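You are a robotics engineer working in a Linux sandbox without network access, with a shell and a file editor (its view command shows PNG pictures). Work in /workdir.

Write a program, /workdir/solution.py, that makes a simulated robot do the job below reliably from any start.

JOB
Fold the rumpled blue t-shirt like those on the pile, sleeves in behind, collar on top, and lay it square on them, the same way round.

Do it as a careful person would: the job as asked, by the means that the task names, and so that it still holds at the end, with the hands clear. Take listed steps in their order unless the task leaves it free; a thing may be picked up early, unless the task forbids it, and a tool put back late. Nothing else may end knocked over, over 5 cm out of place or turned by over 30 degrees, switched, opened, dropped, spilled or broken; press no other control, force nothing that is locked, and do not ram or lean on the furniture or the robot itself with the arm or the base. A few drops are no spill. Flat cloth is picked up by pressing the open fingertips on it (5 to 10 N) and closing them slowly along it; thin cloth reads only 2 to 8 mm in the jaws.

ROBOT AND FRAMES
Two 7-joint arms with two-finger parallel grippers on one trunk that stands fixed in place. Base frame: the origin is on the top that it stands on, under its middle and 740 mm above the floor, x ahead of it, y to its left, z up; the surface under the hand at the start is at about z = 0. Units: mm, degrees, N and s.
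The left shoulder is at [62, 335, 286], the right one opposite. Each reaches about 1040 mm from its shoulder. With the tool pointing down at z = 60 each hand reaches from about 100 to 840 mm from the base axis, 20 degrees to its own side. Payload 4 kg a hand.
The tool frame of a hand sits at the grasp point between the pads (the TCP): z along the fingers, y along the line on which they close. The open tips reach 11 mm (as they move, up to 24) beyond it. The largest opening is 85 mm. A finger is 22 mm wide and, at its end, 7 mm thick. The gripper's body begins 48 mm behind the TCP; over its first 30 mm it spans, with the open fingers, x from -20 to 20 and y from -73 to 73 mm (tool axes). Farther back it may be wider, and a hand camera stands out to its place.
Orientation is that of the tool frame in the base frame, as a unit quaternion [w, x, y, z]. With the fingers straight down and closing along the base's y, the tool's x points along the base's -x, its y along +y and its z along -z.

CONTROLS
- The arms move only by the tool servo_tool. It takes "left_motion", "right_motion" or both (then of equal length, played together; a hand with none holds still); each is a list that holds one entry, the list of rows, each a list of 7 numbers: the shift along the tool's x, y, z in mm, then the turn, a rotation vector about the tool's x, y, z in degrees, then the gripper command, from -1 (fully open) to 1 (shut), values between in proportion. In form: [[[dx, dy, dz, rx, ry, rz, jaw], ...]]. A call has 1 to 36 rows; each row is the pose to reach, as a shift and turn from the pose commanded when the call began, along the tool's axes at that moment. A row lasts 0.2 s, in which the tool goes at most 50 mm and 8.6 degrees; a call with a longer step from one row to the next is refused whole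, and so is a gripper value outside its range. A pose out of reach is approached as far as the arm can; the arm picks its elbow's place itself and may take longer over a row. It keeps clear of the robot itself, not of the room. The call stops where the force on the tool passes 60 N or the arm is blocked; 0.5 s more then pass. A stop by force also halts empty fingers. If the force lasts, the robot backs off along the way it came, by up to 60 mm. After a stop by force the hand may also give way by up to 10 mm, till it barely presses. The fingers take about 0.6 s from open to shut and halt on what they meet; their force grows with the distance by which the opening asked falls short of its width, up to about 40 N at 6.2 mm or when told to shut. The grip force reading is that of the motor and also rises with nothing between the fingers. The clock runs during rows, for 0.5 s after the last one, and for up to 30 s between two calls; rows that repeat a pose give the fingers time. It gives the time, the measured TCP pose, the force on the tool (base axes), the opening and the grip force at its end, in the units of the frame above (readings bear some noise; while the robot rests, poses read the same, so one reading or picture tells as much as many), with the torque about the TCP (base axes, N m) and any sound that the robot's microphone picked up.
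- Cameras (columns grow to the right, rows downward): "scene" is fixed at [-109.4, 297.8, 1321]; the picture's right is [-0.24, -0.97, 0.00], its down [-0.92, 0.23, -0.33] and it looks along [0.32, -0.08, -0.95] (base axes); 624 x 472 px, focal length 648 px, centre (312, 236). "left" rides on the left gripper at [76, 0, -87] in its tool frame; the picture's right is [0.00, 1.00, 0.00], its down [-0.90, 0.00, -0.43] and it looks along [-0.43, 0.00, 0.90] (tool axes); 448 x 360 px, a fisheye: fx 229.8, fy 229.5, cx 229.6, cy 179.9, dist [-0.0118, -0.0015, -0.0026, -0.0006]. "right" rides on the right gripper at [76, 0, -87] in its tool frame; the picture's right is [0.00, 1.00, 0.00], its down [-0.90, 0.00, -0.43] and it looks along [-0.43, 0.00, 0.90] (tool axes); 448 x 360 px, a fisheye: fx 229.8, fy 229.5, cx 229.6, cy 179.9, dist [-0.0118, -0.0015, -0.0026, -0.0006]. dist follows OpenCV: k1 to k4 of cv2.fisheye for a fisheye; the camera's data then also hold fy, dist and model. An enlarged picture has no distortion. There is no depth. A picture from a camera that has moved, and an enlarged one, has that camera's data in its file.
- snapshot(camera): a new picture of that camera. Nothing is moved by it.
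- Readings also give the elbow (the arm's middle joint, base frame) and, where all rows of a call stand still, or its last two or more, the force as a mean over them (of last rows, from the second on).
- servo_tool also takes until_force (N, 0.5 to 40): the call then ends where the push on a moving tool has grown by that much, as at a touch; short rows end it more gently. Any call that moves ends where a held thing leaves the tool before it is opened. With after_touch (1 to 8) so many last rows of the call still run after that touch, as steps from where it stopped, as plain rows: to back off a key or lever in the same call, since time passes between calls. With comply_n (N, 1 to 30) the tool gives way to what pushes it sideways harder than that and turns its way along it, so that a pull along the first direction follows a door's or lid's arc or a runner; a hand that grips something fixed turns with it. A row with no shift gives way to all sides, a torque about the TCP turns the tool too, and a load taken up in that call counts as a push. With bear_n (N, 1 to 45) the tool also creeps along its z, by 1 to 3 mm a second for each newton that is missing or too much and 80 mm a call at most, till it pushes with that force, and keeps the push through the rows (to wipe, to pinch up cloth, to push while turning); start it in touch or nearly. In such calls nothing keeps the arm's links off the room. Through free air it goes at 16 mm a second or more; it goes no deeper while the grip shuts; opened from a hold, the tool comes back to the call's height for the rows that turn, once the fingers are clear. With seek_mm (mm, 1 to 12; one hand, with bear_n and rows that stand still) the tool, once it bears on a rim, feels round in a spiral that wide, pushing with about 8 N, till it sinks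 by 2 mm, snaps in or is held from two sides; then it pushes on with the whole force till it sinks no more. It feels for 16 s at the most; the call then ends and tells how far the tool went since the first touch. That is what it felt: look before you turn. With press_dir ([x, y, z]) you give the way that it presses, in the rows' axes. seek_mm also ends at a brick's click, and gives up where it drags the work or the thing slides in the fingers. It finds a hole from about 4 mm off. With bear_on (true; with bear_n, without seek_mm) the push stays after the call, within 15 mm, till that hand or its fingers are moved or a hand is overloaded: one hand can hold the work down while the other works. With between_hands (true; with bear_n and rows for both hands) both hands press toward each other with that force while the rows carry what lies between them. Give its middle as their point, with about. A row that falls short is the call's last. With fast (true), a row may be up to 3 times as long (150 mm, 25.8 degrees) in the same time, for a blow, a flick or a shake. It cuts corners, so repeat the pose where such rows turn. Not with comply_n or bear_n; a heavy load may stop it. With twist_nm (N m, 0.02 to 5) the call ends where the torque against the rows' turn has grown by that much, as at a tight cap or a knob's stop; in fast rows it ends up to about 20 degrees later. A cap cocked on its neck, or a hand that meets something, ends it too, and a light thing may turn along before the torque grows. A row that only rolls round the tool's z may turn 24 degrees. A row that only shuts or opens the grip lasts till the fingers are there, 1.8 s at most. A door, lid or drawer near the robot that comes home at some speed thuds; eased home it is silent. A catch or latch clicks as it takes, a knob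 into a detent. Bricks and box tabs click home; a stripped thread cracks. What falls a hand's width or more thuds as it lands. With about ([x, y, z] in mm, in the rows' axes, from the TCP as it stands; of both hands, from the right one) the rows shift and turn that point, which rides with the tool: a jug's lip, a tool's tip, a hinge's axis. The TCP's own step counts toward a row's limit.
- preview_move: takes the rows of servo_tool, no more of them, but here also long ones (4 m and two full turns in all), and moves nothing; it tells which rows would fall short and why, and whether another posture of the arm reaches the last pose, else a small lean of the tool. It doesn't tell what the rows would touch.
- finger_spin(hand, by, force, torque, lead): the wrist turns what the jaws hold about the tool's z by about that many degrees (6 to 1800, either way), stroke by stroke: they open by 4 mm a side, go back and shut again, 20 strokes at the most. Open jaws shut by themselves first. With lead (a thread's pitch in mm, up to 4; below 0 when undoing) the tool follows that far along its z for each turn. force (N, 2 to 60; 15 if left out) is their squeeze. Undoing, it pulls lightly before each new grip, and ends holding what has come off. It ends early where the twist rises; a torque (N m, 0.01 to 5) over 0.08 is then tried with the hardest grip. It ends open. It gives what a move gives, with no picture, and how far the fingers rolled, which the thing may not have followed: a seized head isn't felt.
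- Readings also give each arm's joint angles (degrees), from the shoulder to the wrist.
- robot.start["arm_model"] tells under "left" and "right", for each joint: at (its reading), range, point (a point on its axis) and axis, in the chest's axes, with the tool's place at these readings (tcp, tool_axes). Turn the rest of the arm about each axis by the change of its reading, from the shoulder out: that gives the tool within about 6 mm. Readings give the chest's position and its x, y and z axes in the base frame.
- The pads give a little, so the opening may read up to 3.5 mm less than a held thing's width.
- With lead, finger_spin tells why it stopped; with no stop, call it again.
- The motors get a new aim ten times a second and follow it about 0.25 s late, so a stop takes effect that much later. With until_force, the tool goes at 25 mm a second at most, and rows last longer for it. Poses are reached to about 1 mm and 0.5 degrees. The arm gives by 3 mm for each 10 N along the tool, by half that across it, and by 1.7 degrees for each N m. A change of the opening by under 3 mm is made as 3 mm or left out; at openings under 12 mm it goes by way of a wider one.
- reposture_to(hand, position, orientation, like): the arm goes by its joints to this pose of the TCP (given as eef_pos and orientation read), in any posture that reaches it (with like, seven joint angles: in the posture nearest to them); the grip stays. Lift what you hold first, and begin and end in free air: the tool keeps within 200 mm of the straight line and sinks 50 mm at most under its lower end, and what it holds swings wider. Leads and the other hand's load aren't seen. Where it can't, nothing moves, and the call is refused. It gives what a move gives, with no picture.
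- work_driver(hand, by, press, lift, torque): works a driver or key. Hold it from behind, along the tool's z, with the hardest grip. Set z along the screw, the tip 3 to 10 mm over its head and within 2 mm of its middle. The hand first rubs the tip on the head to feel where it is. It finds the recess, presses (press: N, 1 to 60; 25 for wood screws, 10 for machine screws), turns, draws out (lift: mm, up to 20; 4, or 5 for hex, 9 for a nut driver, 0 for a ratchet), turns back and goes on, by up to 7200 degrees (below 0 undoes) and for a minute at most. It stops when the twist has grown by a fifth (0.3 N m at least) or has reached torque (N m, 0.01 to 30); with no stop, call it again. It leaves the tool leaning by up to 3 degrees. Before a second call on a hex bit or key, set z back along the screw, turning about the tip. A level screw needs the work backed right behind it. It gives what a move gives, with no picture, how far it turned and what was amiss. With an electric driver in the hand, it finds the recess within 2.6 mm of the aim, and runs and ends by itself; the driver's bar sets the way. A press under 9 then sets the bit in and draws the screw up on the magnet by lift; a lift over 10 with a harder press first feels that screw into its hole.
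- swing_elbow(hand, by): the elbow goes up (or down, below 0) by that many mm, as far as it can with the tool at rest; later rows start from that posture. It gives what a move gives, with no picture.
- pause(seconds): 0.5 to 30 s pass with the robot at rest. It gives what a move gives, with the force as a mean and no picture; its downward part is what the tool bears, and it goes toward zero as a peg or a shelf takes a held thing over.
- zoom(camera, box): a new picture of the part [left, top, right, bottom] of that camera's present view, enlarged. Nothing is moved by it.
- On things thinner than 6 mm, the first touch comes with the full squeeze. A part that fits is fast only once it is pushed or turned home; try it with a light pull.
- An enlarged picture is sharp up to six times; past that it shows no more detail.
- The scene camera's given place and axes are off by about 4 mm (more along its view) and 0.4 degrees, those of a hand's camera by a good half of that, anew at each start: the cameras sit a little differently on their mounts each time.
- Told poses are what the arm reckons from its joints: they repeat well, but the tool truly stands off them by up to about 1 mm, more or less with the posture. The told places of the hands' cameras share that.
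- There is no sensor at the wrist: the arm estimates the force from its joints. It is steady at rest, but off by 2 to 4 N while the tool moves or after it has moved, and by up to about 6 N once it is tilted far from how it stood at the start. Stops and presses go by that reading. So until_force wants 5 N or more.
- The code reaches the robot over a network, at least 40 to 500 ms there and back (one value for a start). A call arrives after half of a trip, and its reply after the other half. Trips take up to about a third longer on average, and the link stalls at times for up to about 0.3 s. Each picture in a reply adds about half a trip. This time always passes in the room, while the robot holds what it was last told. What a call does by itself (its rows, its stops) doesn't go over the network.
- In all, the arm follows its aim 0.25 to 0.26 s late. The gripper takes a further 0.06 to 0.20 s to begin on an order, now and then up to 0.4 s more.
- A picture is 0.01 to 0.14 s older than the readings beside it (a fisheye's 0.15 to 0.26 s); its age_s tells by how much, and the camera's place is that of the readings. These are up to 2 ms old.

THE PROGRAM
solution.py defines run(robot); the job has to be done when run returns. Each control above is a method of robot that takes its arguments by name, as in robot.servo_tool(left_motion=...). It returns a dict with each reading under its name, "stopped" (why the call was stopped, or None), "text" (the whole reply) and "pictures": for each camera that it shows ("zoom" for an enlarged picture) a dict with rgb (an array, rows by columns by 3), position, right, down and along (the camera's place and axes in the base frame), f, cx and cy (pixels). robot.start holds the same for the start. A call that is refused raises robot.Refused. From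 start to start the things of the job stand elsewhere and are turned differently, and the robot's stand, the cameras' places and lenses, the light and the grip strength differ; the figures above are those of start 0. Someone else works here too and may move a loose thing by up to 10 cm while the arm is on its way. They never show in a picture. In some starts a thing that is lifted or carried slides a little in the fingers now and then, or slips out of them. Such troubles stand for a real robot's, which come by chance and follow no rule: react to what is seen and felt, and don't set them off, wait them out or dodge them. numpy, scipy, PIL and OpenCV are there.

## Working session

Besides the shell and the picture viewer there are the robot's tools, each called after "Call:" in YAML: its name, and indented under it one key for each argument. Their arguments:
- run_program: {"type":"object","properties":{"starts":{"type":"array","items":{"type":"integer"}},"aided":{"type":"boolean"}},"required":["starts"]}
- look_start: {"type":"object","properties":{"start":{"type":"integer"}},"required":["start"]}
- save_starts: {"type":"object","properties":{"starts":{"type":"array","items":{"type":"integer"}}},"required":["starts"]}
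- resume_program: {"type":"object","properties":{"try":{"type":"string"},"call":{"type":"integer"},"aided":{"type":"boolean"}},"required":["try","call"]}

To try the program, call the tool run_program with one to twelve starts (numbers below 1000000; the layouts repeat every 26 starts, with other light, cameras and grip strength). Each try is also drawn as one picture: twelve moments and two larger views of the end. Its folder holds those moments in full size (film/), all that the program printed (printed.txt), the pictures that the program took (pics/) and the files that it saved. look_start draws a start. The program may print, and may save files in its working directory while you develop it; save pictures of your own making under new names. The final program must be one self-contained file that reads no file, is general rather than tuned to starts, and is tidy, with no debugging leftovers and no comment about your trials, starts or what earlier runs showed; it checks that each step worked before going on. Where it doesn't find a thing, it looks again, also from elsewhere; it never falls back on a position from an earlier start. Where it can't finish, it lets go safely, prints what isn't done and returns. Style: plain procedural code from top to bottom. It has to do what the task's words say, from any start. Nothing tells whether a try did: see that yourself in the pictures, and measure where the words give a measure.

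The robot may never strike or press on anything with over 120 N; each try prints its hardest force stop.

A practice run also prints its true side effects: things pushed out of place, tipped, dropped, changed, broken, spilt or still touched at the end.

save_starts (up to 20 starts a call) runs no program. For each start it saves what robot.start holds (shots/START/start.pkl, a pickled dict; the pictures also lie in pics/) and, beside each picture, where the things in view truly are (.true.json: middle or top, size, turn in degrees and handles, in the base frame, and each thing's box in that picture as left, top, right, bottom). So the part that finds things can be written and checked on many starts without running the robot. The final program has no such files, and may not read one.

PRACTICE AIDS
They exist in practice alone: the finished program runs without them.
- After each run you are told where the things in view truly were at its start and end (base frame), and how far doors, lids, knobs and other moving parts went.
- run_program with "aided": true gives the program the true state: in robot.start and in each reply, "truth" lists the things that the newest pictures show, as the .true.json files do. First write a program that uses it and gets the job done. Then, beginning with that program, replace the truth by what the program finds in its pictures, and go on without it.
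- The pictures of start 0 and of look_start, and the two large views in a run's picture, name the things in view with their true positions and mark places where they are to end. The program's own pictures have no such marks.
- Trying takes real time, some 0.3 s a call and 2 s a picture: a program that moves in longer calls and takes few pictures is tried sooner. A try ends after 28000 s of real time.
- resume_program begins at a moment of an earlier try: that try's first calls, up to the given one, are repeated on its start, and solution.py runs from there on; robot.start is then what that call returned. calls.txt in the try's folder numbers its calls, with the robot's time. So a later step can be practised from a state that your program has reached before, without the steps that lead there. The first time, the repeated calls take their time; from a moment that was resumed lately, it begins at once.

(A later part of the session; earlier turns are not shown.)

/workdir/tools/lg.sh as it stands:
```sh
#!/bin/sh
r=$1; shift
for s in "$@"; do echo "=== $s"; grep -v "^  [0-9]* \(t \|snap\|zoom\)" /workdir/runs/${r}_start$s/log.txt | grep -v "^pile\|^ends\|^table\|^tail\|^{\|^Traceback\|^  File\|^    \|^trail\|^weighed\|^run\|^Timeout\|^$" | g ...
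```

Call:
run_program:
  starts: [32,46,27,26,29,35,31,49,80,47,39,88]

```text
start 32: the program ran to its end; ended at 459 s after 146 calls; force stops 0; side effects: none; picture: runs/017_start32/film.png
truly, at the start (base frame, mm): blue t-shirt middle [136.0, -112.0, 45.0], its own corners (two of the hem, then the upper outer ends) [[129.0, -122.0, 55.0], [218.0, -139.0, 1.0], [150.0, -135.0, 1.0], [190.0, 2.0, 1.0]], the middle of its top edge [156.0, -79.0, 4.0], 13% lying open; folded blue t-shirt middle [441.0, -369.0, 29.0], turned -33.0 degrees; folded blue t-shirt middle [441.0, -350.0, 9.0], turned -35.0 degrees
truly, at the end (base frame, mm): blue t-shirt middle [391.0, -265.0, 25.0], its own corners (two of the hem, then the upper outer ends) [[521.0, -319.0, 43.0], [337.0, -667.0, 21.0], [714.0, -332.0, 3.0], [150.0, 51.0, 9.0]], the middle of its top edge [485.0, -46.0, 2.0], 60% lying open; blank steel bracket middle [445.0, 587.0, 168.0], turned 147.0 degrees; sanding stone middle [552.0, 438.0, 177.0], turned 140.0 degrees; felt dauber middle [622.0, 608.0, 201.0], turned 135.0 degrees; cardboard sheet middle [553.0, 680.0, 162.0], turned 135.0 degrees; layout dye pad middle [700.0, 530.0, 176.0], turned -165.0 degrees; folded blue t-shirt middle [441.0, -369.0, 29.0], turned -33.0 degrees
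Not done: EXC                                                         ^^^^^^^^^^^^^^^^^^^^^^^^^
TimeoutError: CAP

start 46: the program ran to its end; ended at 490 s after 176 calls; force stops 1, the hardest at 60 N; side effects: none; picture: runs/017_start46/film.png
truly, at the start (base frame, mm): blue t-shirt middle [132.0, -112.0, 45.0], its own corners (two of the hem, then the upper outer ends) [[124.0, -121.0, 55.0], [211.0, -145.0, 2.0], [144.0, -136.0, 1.0], [194.0, -3.0, 1.0]], the middle of its top edge [155.0, -81.0, 4.0], 13% lying open; folded blue t-shirt middle [467.0, -420.0, 29.0], turned -31.0 degrees; folded blue t-shirt middle [468.0, -403.0, 9.0], turned -33.0 degrees
truly, at the end (base frame, mm): blue t-shirt middle [422.0, -115.0, 1.0], its own corners (two of the hem, then the upper outer ends) [[157.0, -31.0, 2.0], [583.0, -3.0, -78.0], [658.0, -70.0, -133.0], [130.0, -85.0, 5.0]], the middle of its top edge [385.0, 79.0, 2.0], 47% lying open; blank steel bracket middle [445.0, 587.0, 168.0], turned 147.0 degrees; sanding stone middle [552.0, 438.0, 177.0], turned 140.0 degrees; felt dauber middle [622.0, 608.0, 201.0], turned 135.0 degrees; cardboard sheet middle [553.0, 680.0, 162.0], turned 135.0 degrees; layout dye pad middle [700.0, 530.0, 176.0], turned -165.0 degrees; folded blue t-shirt middle [460.0, -426.0, 29.0], turned -32.0 degrees; folded blue t-shirt middle [461.0, -408.0, 9.0], turned -35.0 degrees
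Starting again: stopped in row 12 (left hand): the force on the tool passed its limit at 60 N (the readings are from after the stop); the commanded pose is now the measured one
Not done: EXC                                                         ^^^^^^^^^^^^^^^^^^^^^^^^^
TimeoutError: CAP

start 27: the program ran to its end; ended at 224 s after 77 calls; force stops 0; side effects: none; picture: runs/017_start27/film.png
truly, at the start (base frame, mm): blue t-shirt middle [164.0, -104.0, 45.0], its own corners (two of the hem, then the upper outer ends) [[157.0, -114.0, 55.0], [246.0, -130.0, 1.0], [178.0, -126.0, 1.0], [216.0, 11.0, 1.0]], the middle of its top edge [184.0, -71.0, 4.0], 13% lying open; folded blue t-shirt middle [498.0, -450.0, 29.0], turned -28.0 degrees; folded blue t-shirt middle [500.0, -436.0, 9.0], turned -30.0 degrees
truly, at the end (base frame, mm): blue t-shirt middle [494.0, -473.0, 52.0], its own corners (two of the hem, then the upper outer ends) [[514.0, -358.0, 41.0], [599.0, -400.0, 50.0], [502.0, -397.0, 40.0], [548.0, -419.0, 48.0]], the middle of its top edge [599.0, -314.0, 41.0], 31% lying open; blank steel bracket middle [516.0, 587.0, 168.0], turned 147.0 degrees; sanding stone middle [622.0, 438.0, 177.0], turned 140.0 degrees; cardboard sheet middle [624.0, 680.0, 162.0], turned 135.0 degrees; folded blue t-shirt middle [498.0, -450.0, 29.0], turned -28.0 degrees; felt dauber middle [693.0, 608.0, 201.0], turned 135.0 degrees; folded blue t-shirt middle [500.0, -436.0, 9.0], turned -30.0 degrees
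The shirt lies folded on the pile.

start 26: the program ran to its end; ended at 241 s after 81 calls; force stops 0; side effects: none; picture: runs/017_start26/film.png
truly, at the start (base frame, mm): blue t-shirt middle [232.0, 141.0, 45.0], its own corners (two of the hem, then the upper outer ends) [[221.0, 144.0, 55.0], [229.0, 54.0, 1.0], [214.0, 121.0, 1.0], [356.0, 121.0, 1.0]], the middle of its top edge [269.0, 130.0, 4.0], 13% lying open
truly, at the end (base frame, mm): blue t-shirt middle [-237.0, -199.0, 52.0], its own corners (two of the hem, then the upper outer ends) [[-131.0, -273.0, 43.0], [-231.0, -355.0, 44.0], [-200.0, -234.0, 41.0], [-217.0, -245.0, 50.0]], the middle of its top edge [-115.0, -339.0, 41.0], 30% lying open
The shirt lies folded on the pile.

start 29: the program ran to its end; ended at 1021 s after 712 calls; force stops 1, the hardest at 69 N; side effects: none; picture: runs/017_start29/film.png
truly, at the start (base frame, mm): blue t-shirt middle [169.0, 120.0, 45.0], its own corners (two of the hem, then the upper outer ends) [[158.0, 124.0, 55.0], [166.0, 34.0, 2.0], [151.0, 100.0, 1.0], [293.0, 100.0, 1.0]], the middle of its top edge [206.0, 109.0, 4.0], 13% lying open
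truly, at the end (base frame, mm): blue t-shirt middle [305.0, 94.0, 50.0], its own corners (two of the hem, then the upper outer ends) [[285.0, 188.0, 5.0], [183.0, 179.0, 4.0], [275.0, 56.0, 6.0], [332.0, 192.0, 1.0]], the middle of its top edge [344.0, 133.0, 1.0], 12% lying open; sanding stone middle [650.0, -340.0, 177.0], turned 50.0 degrees
ng again: the right arm fell short
Starting again: the right arm fell short
Starting again: the right arm fell short
Starting again: the right arm fell short
Starting again: the right arm fell short
Starting again: the right arm fell short
Starting again: the right arm fell short
Starting again: the right arm fell short
Starting again: the right arm fell short
Starting again: the right arm fell short
Starting again: the right arm fell short
Starting again: the right arm fell short
Starting again: the right arm fell short
Starting again: the right arm fell short
Starting again: the right arm fell short
Starting again: the right arm fell short
Starting again: the right arm fell short
Starting again: the right arm fell short
Starting again: the right arm fell short
Starting again: the right arm fell short
Starting again: the right arm fell short
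Starting again: the right arm fell short
Starting again: the right arm fell short
Starting again: the right arm fell short
Starting again: the right arm fell short
Starting again: the right arm fell short
Starting again: the right arm fell short
Starting again: the right arm fell short
Starting again: the right arm fell short
Starting again: the right arm fell short
Starting again: the right arm fell short
Starting again: the right arm fell short
Starting again: the right arm fell short
Starting again: the right arm fell short
Starting again: the right arm fell short
Starting again: the right arm fell short
Starting again: the right arm fell short
Starting again: the right arm fell short
Starting again: the right arm fell short
Starting again: the right arm fell short
Starting again: the right arm fell short
Starting again: the right arm fell short
Starting again: the right arm fell short
Starting again: the right arm fell short
Starting again: the right arm fell short
Stopped while putting the shirt down: stopped in row 3 (right hand): the arm was blocked (arm near the robot's body); the commanded pose is now the measured one
Starting again: the right arm fell short
Starting again: the right arm fell short
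Starting again: the right arm fell short
Starting again: the left arm fell short
Stopped while putting the shirt down: stopped in row 5 (left hand): the force on the tool passed its limit at 69 N (the readings are from after the stop) (hand on the other arm); the commanded pose is now the measured one
Not done: EXC                                                         ^^^^^^^^^^^^^^^^^^^^^^^^^
TimeoutError: CAP

start 35: the program ran to its end; ended at 1216 s after 637 calls; force stops 0; side effects: none; picture: runs/017_start35/film.png
truly, at the start (base frame, mm): blue t-shirt middle [172.0, 158.0, 45.0], its own corners (two of the hem, then the upper outer ends) [[167.0, 169.0, 55.0], [108.0, 100.0, 2.0], [145.0, 157.0, 1.0], [245.0, 55.0, 1.0]], the middle of its top edge [190.0, 124.0, 4.0], 13% lying open
truly, at the end (base frame, mm): blue t-shirt middle [-300.0, -195.0, 55.0], its own corners (two of the hem, then the upper outer ends) [[-182.0, -250.0, 47.0], [-245.0, -241.0, 55.0], [-230.0, -251.0, 41.0], [-271.0, -254.0, 64.0]], the middle of its top edge [-155.0, -334.0, 41.0], 29% lying open; folded blue t-shirt middle [-276.0, -214.0, 29.0], turned -129.0 degrees
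Starting again: the right hand has lost the shirt
Starting again: the right hand has lost the shirt
Starting again: the right hand has lost the shirt
Starting again: the right hand has lost the shirt
Starting again: the right hand has lost the shirt
Starting again: the right hand has lost the shirt
Starting again: the right hand has lost the shirt
Starting again: the right hand has lost the shirt
Starting again: the right hand has lost the shirt
Starting again: the right hand has lost the shirt
Starting again: the right hand has lost the shirt
Starting again: the right hand has lost the shirt
Starting again: the right hand has lost the shirt
Starting again: the right hand has lost the shirt
Starting again: the right hand has lost the shirt
Starting again: the right hand has lost the shirt
Starting again: the right hand has lost the shirt
Starting again: the right hand has lost the shirt
Starting again: the right hand has lost the shirt
Starting again: the right hand has lost the shirt
Starting again: the right hand has lost the shirt
Starting again: the right hand has lost the shirt
Starting again: the right hand has lost the shirt
Starting again: the right hand has lost the shirt
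Starting again: the right hand has lost the shirt
Starting again: the right hand has lost the shirt
Starting again: the right hand has lost the shirt
Starting again: the right hand has lost the shirt
Starting again: the right hand has lost the shirt
Starting again: the right hand has lost the shirt
Starting again: the right hand has lost the shirt
Starting again: the right hand has lost the shirt
Starting again: the right hand has lost the shirt
Starting again: the right hand has lost the shirt
Starting again: the right hand has lost the shirt
Starting again: the right hand has lost the shirt
Starting again: the right hand has lost the shirt
Starting again: the right hand has lost the shirt
Not done: the shirt is on the pile, but doesn't lie neatly.

start 31: the program ran to its end; ended at 552 s after 179 calls; force stops 0; side effects: crew shirt is still touched; picture: runs/017_start31/film.png
truly, at the start (base frame, mm): blue t-shirt middle [205.0, -102.0, 45.0], its own corners (two of the hem, then the upper outer ends) [[194.0, -103.0, 55.0], [241.0, -180.0, 2.0], [198.0, -127.0, 1.0], [325.0, -63.0, 1.0]], the middle of its top edge [243.0, -95.0, 4.0], 13% lying open; sanding stone middle [850.0, -30.0, 177.0], turned 95.0 degrees; blank steel bracket middle [880.0, 150.0, 168.0], turned 102.0 degrees; folded blue t-shirt middle [152.0, -617.0, 29.0], turned -90.0 degrees; folded blue t-shirt middle [170.0, -613.0, 9.0], turned -92.0 degrees
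truly, at the end (base frame, mm): blue t-shirt middle [262.0, -297.0, 14.0], its own corners (two of the hem, then the upper outer ends) [[379.0, -175.0, 9.0], [64.0, -12.0, 38.0], [480.0, -53.0, 1.0], [204.0, -668.0, 45.0]], the middle of its top edge [473.0, -433.0, 2.0], 58% lying open
Not done: EXC                                                         ^^^^^^^^^^^^^^^^^^^^^^^^^
TimeoutError: CAP

start 49: the program ran to its end; ended at 462 s after 159 calls; force stops 0; side effects: none; picture: runs/017_start49/film.png
truly, at the start (base frame, mm): blue t-shirt middle [174.0, -49.0, 45.0], its own corners (two of the hem, then the upper outer ends) [[162.0, -48.0, 55.0], [189.0, -134.0, 2.0], [161.0, -72.0, 1.0], [300.0, -42.0, 1.0]], the middle of its top edge [213.0, -52.0, 4.0], 13% lying open; sanding stone middle [850.0, -30.0, 177.0], turned 95.0 degrees; blank steel bracket middle [880.0, 150.0, 168.0], turned 102.0 degrees; folded blue t-shirt middle [97.0, -581.0, 29.0], turned -98.0 degrees; folded blue t-shirt middle [113.0, -582.0, 9.0], turned -100.0 degrees
truly, at the end (base frame, mm): blue t-shirt middle [96.0, -584.0, 53.0], its own corners (two of the hem, then the upper outer ends) [[225.0, -561.0, 41.0], [226.0, -665.0, 41.0], [154.0, -591.0, 40.0], [164.0, -605.0, 53.0]], the middle of its top edge [283.0, -615.0, 41.0], 30% lying open; folded blue t-shirt middle [97.0, -581.0, 29.0], turned -98.0 degrees; folded blue t-shirt middle [113.0, -582.0, 9.0], turned -100.0 degrees
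The shirt lies folded on the pile.

start 80: the program ran to its end; ended at 187 s after 76 calls; force stops 0; side effects: none; picture: runs/017_start80/film.png
truly, at the start (base frame, mm): blue t-shirt middle [332.0, -387.0, 45.0], its own corners (two of the hem, then the upper outer ends) [[344.0, -389.0, 55.0], [320.0, -302.0, 2.0], [347.0, -365.0, 1.0], [207.0, -390.0, 1.0]], the middle of its top edge [294.0, -384.0, 4.0], 13% lying open; folded blue t-shirt middle [383.0, 169.0, 29.0], turned 104.0 degrees; folded blue t-shirt middle [371.0, 158.0, 9.0], turned 101.0 degrees
truly, at the end (base frame, mm): blue t-shirt middle [408.0, 167.0, 50.0], its own corners (two of the hem, then the upper outer ends) [[311.0, 98.0, 42.0], [274.0, 202.0, 53.0], [332.0, 146.0, 55.0], [370.0, 190.0, 46.0]], the middle of its top edge [221.0, 107.0, 41.0], 32% lying open; folded blue t-shirt middle [371.0, 158.0, 9.0], turned 101.0 degrees
The shirt lies folded on the pile.

start 47: the program ran to its end; ended at 248 s after 86 calls; force stops 0; side effects: none; picture: runs/017_start47/film.png
truly, at the start (base frame, mm): blue t-shirt middle [257.0, -150.0, 45.0], its own corners (two of the hem, then the upper outer ends) [[265.0, -140.0, 55.0], [178.0, -116.0, 2.0], [246.0, -126.0, 1.0], [194.0, -258.0, 1.0]], the middle of its top edge [234.0, -181.0, 4.0], 13% lying open
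truly, at the end (base frame, mm): blue t-shirt middle [-174.0, 176.0, 51.0], its own corners (two of the hem, then the upper outer ends) [[-246.0, 56.0, 47.0], [-298.0, 149.0, 44.0], [-213.0, 110.0, 44.0], [-232.0, 158.0, 45.0]], the middle of its top edge [-329.0, 53.0, 41.0], 31% lying open
The shirt lies folded on the pile.

start 39: the program ran to its end; ended at 393 s after 124 calls; force stops 0; side effects: none; picture: runs/017_start39/film.png
truly, at the start (base frame, mm): blue t-shirt middle [140.0, -100.0, 45.0], its own corners (two of the hem, then the upper outer ends) [[130.0, -107.0, 55.0], [208.0, -153.0, 1.0], [145.0, -126.0, 1.0], [228.0, -11.0, 1.0]], the middle of its top edge [170.0, -76.0, 4.0], 13% lying open; folded blue t-shirt middle [506.0, -367.0, 29.0], turned -51.0 degrees; folded blue t-shirt middle [519.0, -357.0, 9.0], turned -53.0 degrees
truly, at the end (base frame, mm): blue t-shirt middle [299.0, -174.0, 21.0], its own corners (two of the hem, then the upper outer ends) [[470.0, -579.0, 46.0], [587.0, -201.0, 44.0], [166.0, 136.0, 10.0], [474.0, -99.0, 2.0]], the middle of its top edge [119.0, 17.0, 30.0], 43% lying open; blank steel bracket middle [481.0, 622.0, 168.0], turned 147.0 degrees; sanding stone middle [587.0, 474.0, 177.0], turned 140.0 degrees; felt dauber middle [658.0, 643.0, 201.0], turned 135.0 degrees; cardboard sheet middle [588.0, 716.0, 162.0], turned 135.0 degrees; layout dye pad middle [735.0, 566.0, 176.0], turned -165.0 degrees
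Not done: EXC                                                         ^^^^^^^^^^^^^^^^^^^^^^^^^
TimeoutError: CAP

start 88: the program ran to its end; ended at 194 s after 78 calls; force stops 0; side effects: none; picture: runs/017_start88/film.png
truly, at the start (base frame, mm): blue t-shirt middle [349.0, -368.0, 45.0], its own corners (two of the hem, then the upper outer ends) [[361.0, -369.0, 55.0], [334.0, -283.0, 2.0], [362.0, -345.0, 1.0], [223.0, -375.0, 1.0]], the middle of its top edge [310.0, -365.0, 4.0], 13% lying open; folded blue t-shirt middle [379.0, 175.0, 29.0], turned 98.0 degrees; folded blue t-shirt middle [365.0, 160.0, 9.0], turned 95.0 degrees
truly, at the end (base frame, mm): blue t-shirt middle [394.0, 172.0, 53.0], its own corners (two of the hem, then the upper outer ends) [[282.0, 107.0, 41.0], [274.0, 171.0, 44.0], [353.0, 141.0, 40.0], [347.0, 178.0, 65.0]], the middle of its top edge [193.0, 166.0, 41.0], 30% lying open; folded blue t-shirt middle [379.0, 175.0, 29.0], turned 98.0 degrees; folded blue t-shirt middle [365.0, 160.0, 9.0], turned 95.0 degrees
The shirt lies folded on the pile.
```

```bash
cd /workdir; tools/lg.sh 017 32 46 39 31 49
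```

```text
=== 32
heap right [147,-106]
tip [171,-25] hang 438
tip [377,-80] hang 753
spread left [276,-336]@-160.5 -1 cost 42
taut 786 from 642, grips 2
   sleeve 1 18.6 hem 22.4
   sleeve -1 18.6 hem 22.4
   option left False 1 [148,12] False 584
   option right False 1 [148,12] False 801
corner left [148,12] sleeve left False
tip [386,-100] hang 765
tip [223,93] hang 785
spread left [270,-334]@-162.5 -1 cost 42
taut 751 from 675, grips 2
   sleeve 1 31.4 hem 36.3
   sleeve -1 32.9 hem 36.3
   option left False 1 [235,28] False 614
   option right False 1 [235,28] False 831
corner left [235,28] sleeve left False
tip [453,-107] hang 811
tip [243,63] hang 762
spread left [276,-328]@-161.5 -1 cost 42
taut 785 from 653, grips 2
   sleeve 1 32.1 hem 33.6
   sleeve -1 32.2 hem 33.6
   option left False 1 [478,-55] False 637
   option right False 1 [478,-55] False 854
corner left [478,-55] sleeve left False
tip [357,-18] hang 722
tip [298,33] hang 735
spread left [280,-338]@-159.0 -1 cost 40
taut 788 from 624, grips 2
print [423,-10]@73.5 140 0.59
print [329,-348]@-104.5 182 0.57
   sleeve 1 19.1 hem 23.9
   sleeve -1 18.8 hem 23.9
   option left False 1 [158,38] False 549
   option right False 1 [158,38] False 765
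corner left [158,38] sleeve left False
tip [260,-109] hang 681
tip [263,-42] hang 685
tip [344,-110] hang 738
spread left [276,-342]@-159.0 -1 cost 41
taut 788 from 628, grips 2
   sleeve 1 8.7 hem 8.8
   sleeve -1 10.9 hem 8.8
   option left False 1 [205,-218] False 527
   option right False 1 [228,-8] False 835
corner left [205,-218] sleeve left False
tip [379,-43] hang 515
tip [275,79] hang 772
spread left [274,-330]@-161.5 -1 cost 42
taut 792 from 659, grips 2
yoke [490,-29]@59.5 miss 2.3 next 10.5 filled 1.00 dip 18 chord 141 [[-30,-136],[-22,142]] [-142,64]
print [507,1]@56.0 140 0.59
print [308,-294]@-124.0 182 0.70
   clear [3.3 0.9] 1.0
shoulders cost 233 -1.0
=== 46
heap right [141,-107]
tip [123,-74] hang 438
tip [459,-118] hang 748
spread left [290,-334]@-171.5 -1 cost 44
taut 817 from 635, grips 2
yoke [538,-98]@41.5 miss 3.4 next 8.5 filled 1.00 dip 12 chord 139 [[-33,-135],[-31,136]] 0
   clear [47.8  2.6] 1.0
   sleeve 1 26.0 hem 29.5
   sleeve -1 26.1 hem 29.5
   option left False 1 [212,70] False 486
   option right False 1 [212,70] False 771
   option left [165,38] -1 [212,70] True 235
   option right [165,38] -1 [212,70] True 708
   option left [627,-485] 1 [585,-210] False 1062
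   option right [627,-485] 1 [602,-255] False 1279
corner left [212,70] sleeve left True
tip [467,-107] hang 749
spread left [290,-334]@-171.5 -1 cost 44
taut 822 from 637, grips 2
   sleeve 1 23.5 hem 25.5
   sleeve -1 23.6 hem 25.5
   option left False 1 [585,-170] False 597
   option right False 1 [585,-170] False 881
corner left [585,-170] sleeve left False
tip [461,-57] hang 726
tip [296,28] hang 737
spread left [290,-340]@-170.0 -1 cost 44
taut 748 from 624, grips 2
yoke [501,-64]@52.4 miss 3.2 next 10.0 filled 1.00 dip 14 chord 143 [[-31,-139],[-32,138]] 0
   clear [1.3 2. ] 1.0
shoulders cost 0 -1.0
lay flat [501,-64]@52.4 down [[629,-267],[272,2]] [[-92,220],[-92,-220]] to [176,-296]@-134.5 cost 184 run 380 left -1.0
taut 502 from 444, grips 439
yoke [232,-196]@-135.7 miss 15.8 next 15.9 filled 1.00 dip 6 chord 159 [[0,-154],[13,150]] [-100,64]
print [218,-296]@-139.0 140 0.62
print [484,-60]@41.5 182 0.61
expected flat [176,-296]@-134.5 None None
   sleeve 1 10.2 hem 7.8
   sleeve -1 10.4 hem 7.8
   option left False 1 [138,-8] False 591
   option right False 1 [138,-8] False 875
corner left [138,-8] sleeve left False
tip [444,20] hang 685
   OFF left [-144,-118,79] 9.1 ['stopped in row 12 (left hand): the force on the tool passed its limit at 60 N (the readings are from after the stop); the commanded pose 
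   OFF right [53,378,-5] 55.8 ['stopped in row 12 (left hand): the force on the tool passed its limit at 60 N (the readings are from after the stop); the commanded pose i
TROUBLE stopped in row 12 (left hand): the force on the tool passed its limit at 60 N (the readings are from after the stop); the commanded pose is now the measured one
   sleeve 1 8.1 hem 9.3
   sleeve -1 7.0 hem 9.3
   option left False 1 [110,-110] False 531
   option right False 1 [150,-52] False 831
corner left [110,-110] sleeve left False
tip [499,-120] hang 774
tip [175,-85] hang 688
tip [534,-163] hang 812
spread left [274,-330]@-171.0 -1 cost 61
taut 815 from 702, grips 2
   sleeve 1 4.6 hem 9.2
   sleeve -1 6.9 hem 9.2
   option left False 1 [608,-142] False 527
   option right False 1 [608,-142] False 811
corner left [608,-142] sleeve left False
tip [502,-69] hang 755
tip [214,-106] hang 653
tip [467,-119] hang 754
spread left [290,-334]@-171.5 -1 cost 44
taut 790 from 643, grips 2
yoke [571,-82]@50.5 miss 2.2 next 10.5 filled 1.00 dip 15 chord 143 [[-30,-138],[-27,140]] 0
   clear [2.6 2.1] 1.0
shoulders cost 0 -1.0
lay flat [571,-82]@50.5 down [[687,-290],[347,2]] [[-92,219],[-92,-219]] to [176,-296]@-134.5 cost 184 run 380 left -1.0
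taut 503 from 455, grips 439
yoke [156,-220]@-114.3 miss 12.5 next 14.1 filled 1.00 dip 8 chord 123 [[-56,-105],[16,134]] [-118,77]
print [152,-290]@-131.0 140 0.75
print [140,-286]@-136.5 182 0.79
expected flat [176,-296]@-134.5 None ('[19,-33]', -2)
waist [246,210] cost 0
length fold [140,-286]@-136.5 [[550,-204],[268,93]] [[0,223],[0,-187]] to [410,64]@100.0 cost 330
taut 447 from 412, grips 410
PILE MOVED
yoke [387,90]@104.1 miss 1.8 next 8.5 filled 1.00 dip 18 chord 148 [[-54,-122],[-29,142]] [-189,8]
print [382,88]@103.0 140 0.91
expected doubled [410,64]@100.0 ('[30,18]', 4) ('[28,23]', 3)
lengths 356 skew -4.5 [246,226]
=== 39
PILE MOVED
heap right [148,-101]
tip [249,-54] hang 396
tip [281,-122] hang 706
tip [179,55] hang 747
spread left [274,-254]@-147.5 -1 cost 42
taut 770 from 634, grips 2
yoke [232,71]@75.9 miss 6.7 next 9.3 filled 1.00 dip 27 chord 157 [[-17,-149],[-49,126]] 0
yoke [229,72]@75.6 miss 5.6 next 9.8 filled 0.98 dip 27 chord 157 [[-18,-149],[-49,126]] 0
   clear [ 2.  36.2] 0.5
   sleeve 1 9.6 hem 9.7
   sleeve -1 6.0 hem 9.7
   option left False 1 [145,82] False 536
   option right False 1 [145,82] False 802
   option left [-156,-24] -1 [98,42] False 1009
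   option right [-156,-24] -1 [98,42] False 1274
   option left [520,-197] 1 [545,-120] False 771
   option right [520,-197] 1 [545,-120] False 1036
corner left [145,82] sleeve left False
tip [452,-128] hang 816
tip [317,73] hang 751
spread left [270,-250]@-147.5 -1 cost 42
taut 824 from 641, grips 2
yoke [250,79]@87.2 miss 12.3 next 12.9 filled 1.00 dip 0 chord 134 [[-64,-100],[-19,139]] 0
   sleeve 1 12.7 hem 11.3
   sleeve -1 12.7 hem 11.3
   option left False 1 [82,68] False 572
   option right False 1 [85,68] False 838
corner left [82,68] sleeve left False
tip [344,-141] hang 751
tip [328,85] hang 760
spread left [270,-250]@-147.5 -1 cost 42
taut 778 from 650, grips 2
   sleeve 1 14.5 hem 17.0
   sleeve -1 12.9 hem 17.0
   option left False 1 [120,40] False 546
   option right False 1 [120,40] False 811
corner left [120,40] sleeve left False
tip [449,-116] hang 810
tip [222,58] hang 746
spread left [274,-254]@-147.5 -1 cost 42
taut 767 from 636, grips 2
yoke [148,-115]@-156.0 miss 10.0 next 11.1 filled 1.00 dip 21 chord 79 [[-33,-93],[-7,114]] 0
   sleeve 1 11.3 hem 12.6
   sleeve -1 10.9 hem 12.6
   option left False 1 [220,122] False 505
   option right False 1 [220,122] False 770
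corner left [220,122] sleeve left False
tip [419,-152] hang 803
tip [243,58] hang 745
spread left [274,-254]@-147.5 -1 cost 42
taut 770 from 635, grips 2
   steered 5 ['[-5,-1]', '[1,0]']
yoke [113,-19]@-154.1 miss 10.8 next 12.6 filled 0.85 dip 23 chord 100 [[16,-113],[-9,124]] 0
=== 31
PILE MOVED
heap right [214,-104]
tip [219,-96] hang 403
tip [201,-19] hang 750
spread left [140,-408]@176.0 -1 cost 47
taut 739 from 640, grips 2
yoke [389,-166]@46.4 miss 2.6 next 9.6 filled 1.00 dip 14 chord 135 [[-32,-134],[-29,134]] 0
yoke [390,-166]@45.3 miss 2.3 next 5.7 filled 1.00 dip 15 chord 140 [[-32,-137],[-33,135]] 0
   clear [0.9 3.5] 0.9230769230769231
   sleeve 1 4.9 hem 3.8
   sleeve -1 3.6 hem 3.8
   option left False 1 [128,-60] False 500
   option right False 1 [128,-60] False 704
   option left [9,-56] -1 [128,-60] False 679
   option right [9,-56] -1 [128,-60] False 883
   option left [505,-546] 1 [460,-305] False 1000
   option right [505,-546] 1 [512,-528] True 452
   option left [534,-536] 1 [460,-305] False 996
   option right [534,-536] 1 [518,-528] True 456
corner right [512,-528] sleeve right True
tip [363,60] hang 741
spread right [124,-260]@-167.5 -1 cost 211
taut 819 from 634, grips 2
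yoke [441,-413]@-36.1 miss 5.8 next 9.1 filled 1.00 dip 13 chord 141 [[-39,-101],[-34,135]] 0
   clear [36.5  2.2] 1.0
   sleeve 1 2.7 hem 5.2
   sleeve -1 5.3 hem 5.2
   option left False 1 [490,-32] False 577
   option right False 1 [32,135] False 771
   option left [494,-20] -1 [490,-32] True 238
   option right [494,-20] -1 [490,-32] True 453
   option left [83,-583] 1 [110,-392] False 1221
   option right [83,-583] 1 [388,-462] False 1286
   option left [509,-18] -1 [490,-32] True 254
   option right [509,-18] -1 [490,-32] True 469
corner left [490,-32] sleeve left True
tip [300,-56] hang 725
spread left [126,-442]@169.0 -1 cost 47
taut 666 from 613, grips 2
   sleeve 1 12.1 hem 13.7
   sleeve -1 13.1 hem 13.7
   option left False 1 [205,-202] False 620
   option right False 1 [190,-155] False 928
corner left [205,-202] sleeve left False
tip [299,38] hang 659
tip [283,22] hang 719
spread left [126,-442]@169.0 -1 cost 47
taut 703 from 603, grips 2
yoke [461,-592]@-39.7 miss 9.4 next 11.0 filled 1.00 dip 16 chord 161 [[30,-149],[-65,112]] 0
   sleeve 1 9.7 hem 10.1
   sleeve -1 9.9 hem 10.1
   option left False 1 [212,-120] False 628
   option right False 1 [400,-752] False 764
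corner left [212,-120] sleeve left False
tip [257,-12] hang 737
tip [299,63] hang 745
spread left [140,-408]@176.0 -1 cost 47
taut 762 from 634, grips 2
yoke [430,-265]@40.6 miss 1.9 next 9.8 filled 1.00 dip 17 chord 134 [[-36,-130],[-29,134]] 0
   clear [2.5 1.9] 1.0
shoulders cost 0 -1.0
lay flat [430,-265]@40.6 down [[497,-488],[224,-152]] [[-92,219],[-92,-219]] to [16,-266]@-174.5 cost 140 run 430 left -1.0
taut 498 from 435, grips 439
yoke [66,-64]@-176.6 miss 10.3 next 10.6 filled 1.00 dip 4 chord 159 [[-50,-135],[-2,154]] [-120,171]
print [4,-243]@-175.5 140 0.88
expected flat [16,-266]@-174.5 None ('[9,-24]', -1)
waist [246,195] cost 0
length fold [4,-243]@-175.5 [[375,-437],[344,-44]] [[0,223],[0,-172]] to [140,54]@169.0 cost 303
taut 431 from 396, grips 395
yoke [125,51]@169.7 miss 1.4 next 9.9 filled 1.00 dip 17 chord 141 [[-30,-138],[-28,137]] [-187,9]
print [119,39]@170.5 140 0.92
expected doubled [140,54]@169.0 ('[14,6]', 1) ('[18,19]', 1)
lengths 361 skew -1.3 [246,232]
side fold [122,45]@169.5 1 left cost 76 [[186,-119],[428,-163]] to [339,-615]@0.3 [[246,-466],[-1,-468]]
taut 255 from 246, grips 246
print [343,-594]@4.0 140 0.82
   past 1 wall 0 [-49,-39,-34,-29,-16,-4,-9,-14,-16,-16,-16,-16,-13,-8,-3,-15,-20,-23]
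   past 1j wall 0 [-58,0,2,5,5,5,5,5,5,3,3,3,3,3,3,3,6,6,6,6,6,4,4]
   past -1 wall 0 [5,5,2,2,5,5,5,3,10,18,21,23,18,8,3,-7,-17,-16]
   past (-0-1j) wall 0 [-45,-12,-12,-12,-12,-14,-14,-11,-9,-6,-4,-1,1,1,-1,-6,-8,-8,-8,-8,-8,-30,-60]
final ('[5,21]', np.float64(3.7)) past 23 sticks 18
off pile right [277,-515]
tip [187,-2] hang 516
tip [248,-26] hang 640
tip [240,16] hang 749
spread right [124,-260]@-167.5 -1 cost 211
taut 820 from 635, grips 2
yoke [481,-437]@-25.8 miss 2.7 next 9.4 filled 1.00 dip 13 chord 147 [[-31,-141],[-35,138]] 0
   clear [58.9  1.9] 1.0
=== 49
PILE MOVED
heap right [182,-52]
tip [174,-3] hang 481
tip [168,-12] hang 764
spread left [126,-434]@168.0 -1 cost 46
taut 778 from 652, grips 2
yoke [466,-311]@33.9 miss 3.6 next 9.0 filled 1.00 dip 11 chord 134 [[-39,-130],[-32,134]] 0
   clear [2.  0.9] 1.0
shoulders cost 0 -1.0
lay flat [466,-311]@33.9 down [[509,-541],[276,-172]] [[-92,219],[-92,-219]] to [14,-266]@-175.0 cost 139 run 430 left -1.0
taut 499 from 433, grips 439
yoke [78,-44]@179.2 miss 13.5 next 13.7 filled 0.98 dip -0 chord 112 [[-57,-103],[-11,129]] [-125,197]
print [9,-259]@-175.0 140 0.90
expected flat [14,-266]@-175.0 None ('[4,-8]', 0)
waist [239,205] cost 0
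length fold [9,-259]@-175.0 [[381,-443],[346,-47]] [[0,216],[0,-182]] to [136,46]@170.0 cost 326
taut 432 from 396, grips 398
yoke [117,44]@169.6 miss 1.4 next 9.1 filled 1.00 dip 15 chord 145 [[-29,-140],[-30,138]] [-192,6]
print [116,34]@171.0 140 0.93
expected doubled [136,46]@170.0 ('[18,5]', 0) ('[17,16]', 1)
lengths 367 skew -1.2 [246,237]
side fold [117,39]@169.7 1 left cost 81 [[193,-126],[429,-169]] to [284,-611]@-9.3 [[205,-447],[-32,-408]]
taut 249 from 241, grips 240
   steered 7 ['[-25,-9]', '[2,2]']
print [279,-616]@-9.0 140 0.88
   past 1 wall 0 [-19,-14,-11,-4,-6,-9,-11,-14,-13,-13,-13,-8,-6,-3,-13,-21,-26,-31]
   past 1j wall 0 [-60,-38,-12,-11,-10,-7,-4,-4,-4,-4,-4,-4,-4,-4,-4,-4,-4,-4,-1,-1,-1,-1,-1]
   past -1 wall 0 [0,1,4,9,11,9,9,9,12,14,22,27,31,35,48,55,63,40]
   past (-0-1j) wall 0 [-4,-1,-1,-1,-1,0,2,2,4,4,4,5,7,7,7,7,5,7,5,5,3,8,3]
final ('[1,-6]', np.float64(0.3)) past 63 sticks 35
off pile right [227,-561]
tip [302,8] hang 728
tip [208,84] hang 683
tip [329,111] hang 767
spread right [124,-268]@-166.5 -1 cost 159
taut 760 from 657, grips 2
yoke [436,-126]@82.8 miss 10.4 next 11.3 filled 0.82 dip 1 chord 129 [[-71,-76],[-25,101]] 0
   sleeve 1 2.1 hem 6.1
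   sleeve -1 4.8 hem 6.1
   option left False 1 [52,100] False 524
   option right False 1 [58,102] False 679
   option left [506,-135] -1 [490,-148] True 242
   option right [506,-135] -1 [490,-148] True 413
corner left [490,-148] sleeve left True
tip [341,-95] hang 728
spread left [126,-432]@168.0 -1 cost 46
taut 788 from 617, grips 2
yoke [440,-254]@35.8 miss 1.2 next 10.2 filled 1.00 dip 18 chord 146 [[-30,-139],[-28,140]] 0
yoke [440,-253]@35.0 miss 1.2 next 9.9 filled 1.00 dip 19 chord 145 [[-29,-141],[-31,139]] 0
   clear [1.3 3.2] 1.0
shoulders cost 0 -1.0
lay flat [440,-253]@35.0 down [[501,-485],[235,-134]] [[-92,219],[-92,-219]] to [14,-266]@-175.0 cost 140 run 430 left -1.0
taut 478 from 437, grips 438
yoke [163,-433]@-99.4 miss 13.6 next 14.0 filled 0.89 dip 0 chord 139 [[-73,-77],[-1,144]] [-182,0]
print [6,-257]@-176.5 140 0.59
print [-10,-267]@-173.5 182 0.79
expected flat [14,-266]@-175.0 None ('[24,-2]', 1)
waist [233,204] cost 0
length fold [-10,-267]@-173.5 [[366,-435],[321,-47]] [[0,210],[0,-181]] to [136,50]@169.0 cost 320
taut 423 from 388, grips 391
yoke [114,49]@169.7 miss 1.4 next 8.6 filled 1.00 dip 16 chord 142 [[-31,-138],[-31,137]] [-195,7]
print [116,37]@171.0 140 0.92
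expected doubled [136,50]@169.0 ('[21,5]', 1) ('[17,17]', 2)
lengths 362 skew -0.6 [246,233]
side fold [115,43]@170.0 1 left cost 79 [[183,-120],[425,-163]] to [283,-606]@-7.3 [[207,-446],[-36,-415]]
taut 252 from 237, grips 245
   steered 6 ['[-23,-8]', '[1,2]']
print [280,-610]@-6.5 140 0.91
   past 1 wall 0 [-17,-12,-9,-3,5,3,1,-1,-2,-2,-1,2,5,-2,-11,-16,-20,-27]
   past 1j wall 0 [-60,-21,2,8,8,14,9,7,6,6,7,7,5,4,2,2,0,-2,-1,0,-2,-2,-1]
   past -1 wall 0 [-12,-1,-6,-10,-15,-14,-13,-10,-10,-7,-3,0,5,9,4,-16,-17,-17]
   past (-0-1j) wall 0 [-56,-15,-14,-14,-16,-15,-14,-9,-8,-6,-2,1,2,5,8,9,12,12,13,14,14,12,5]
final ('[-1,-4]', np.float64(0.8)) past 14 sticks 15
```

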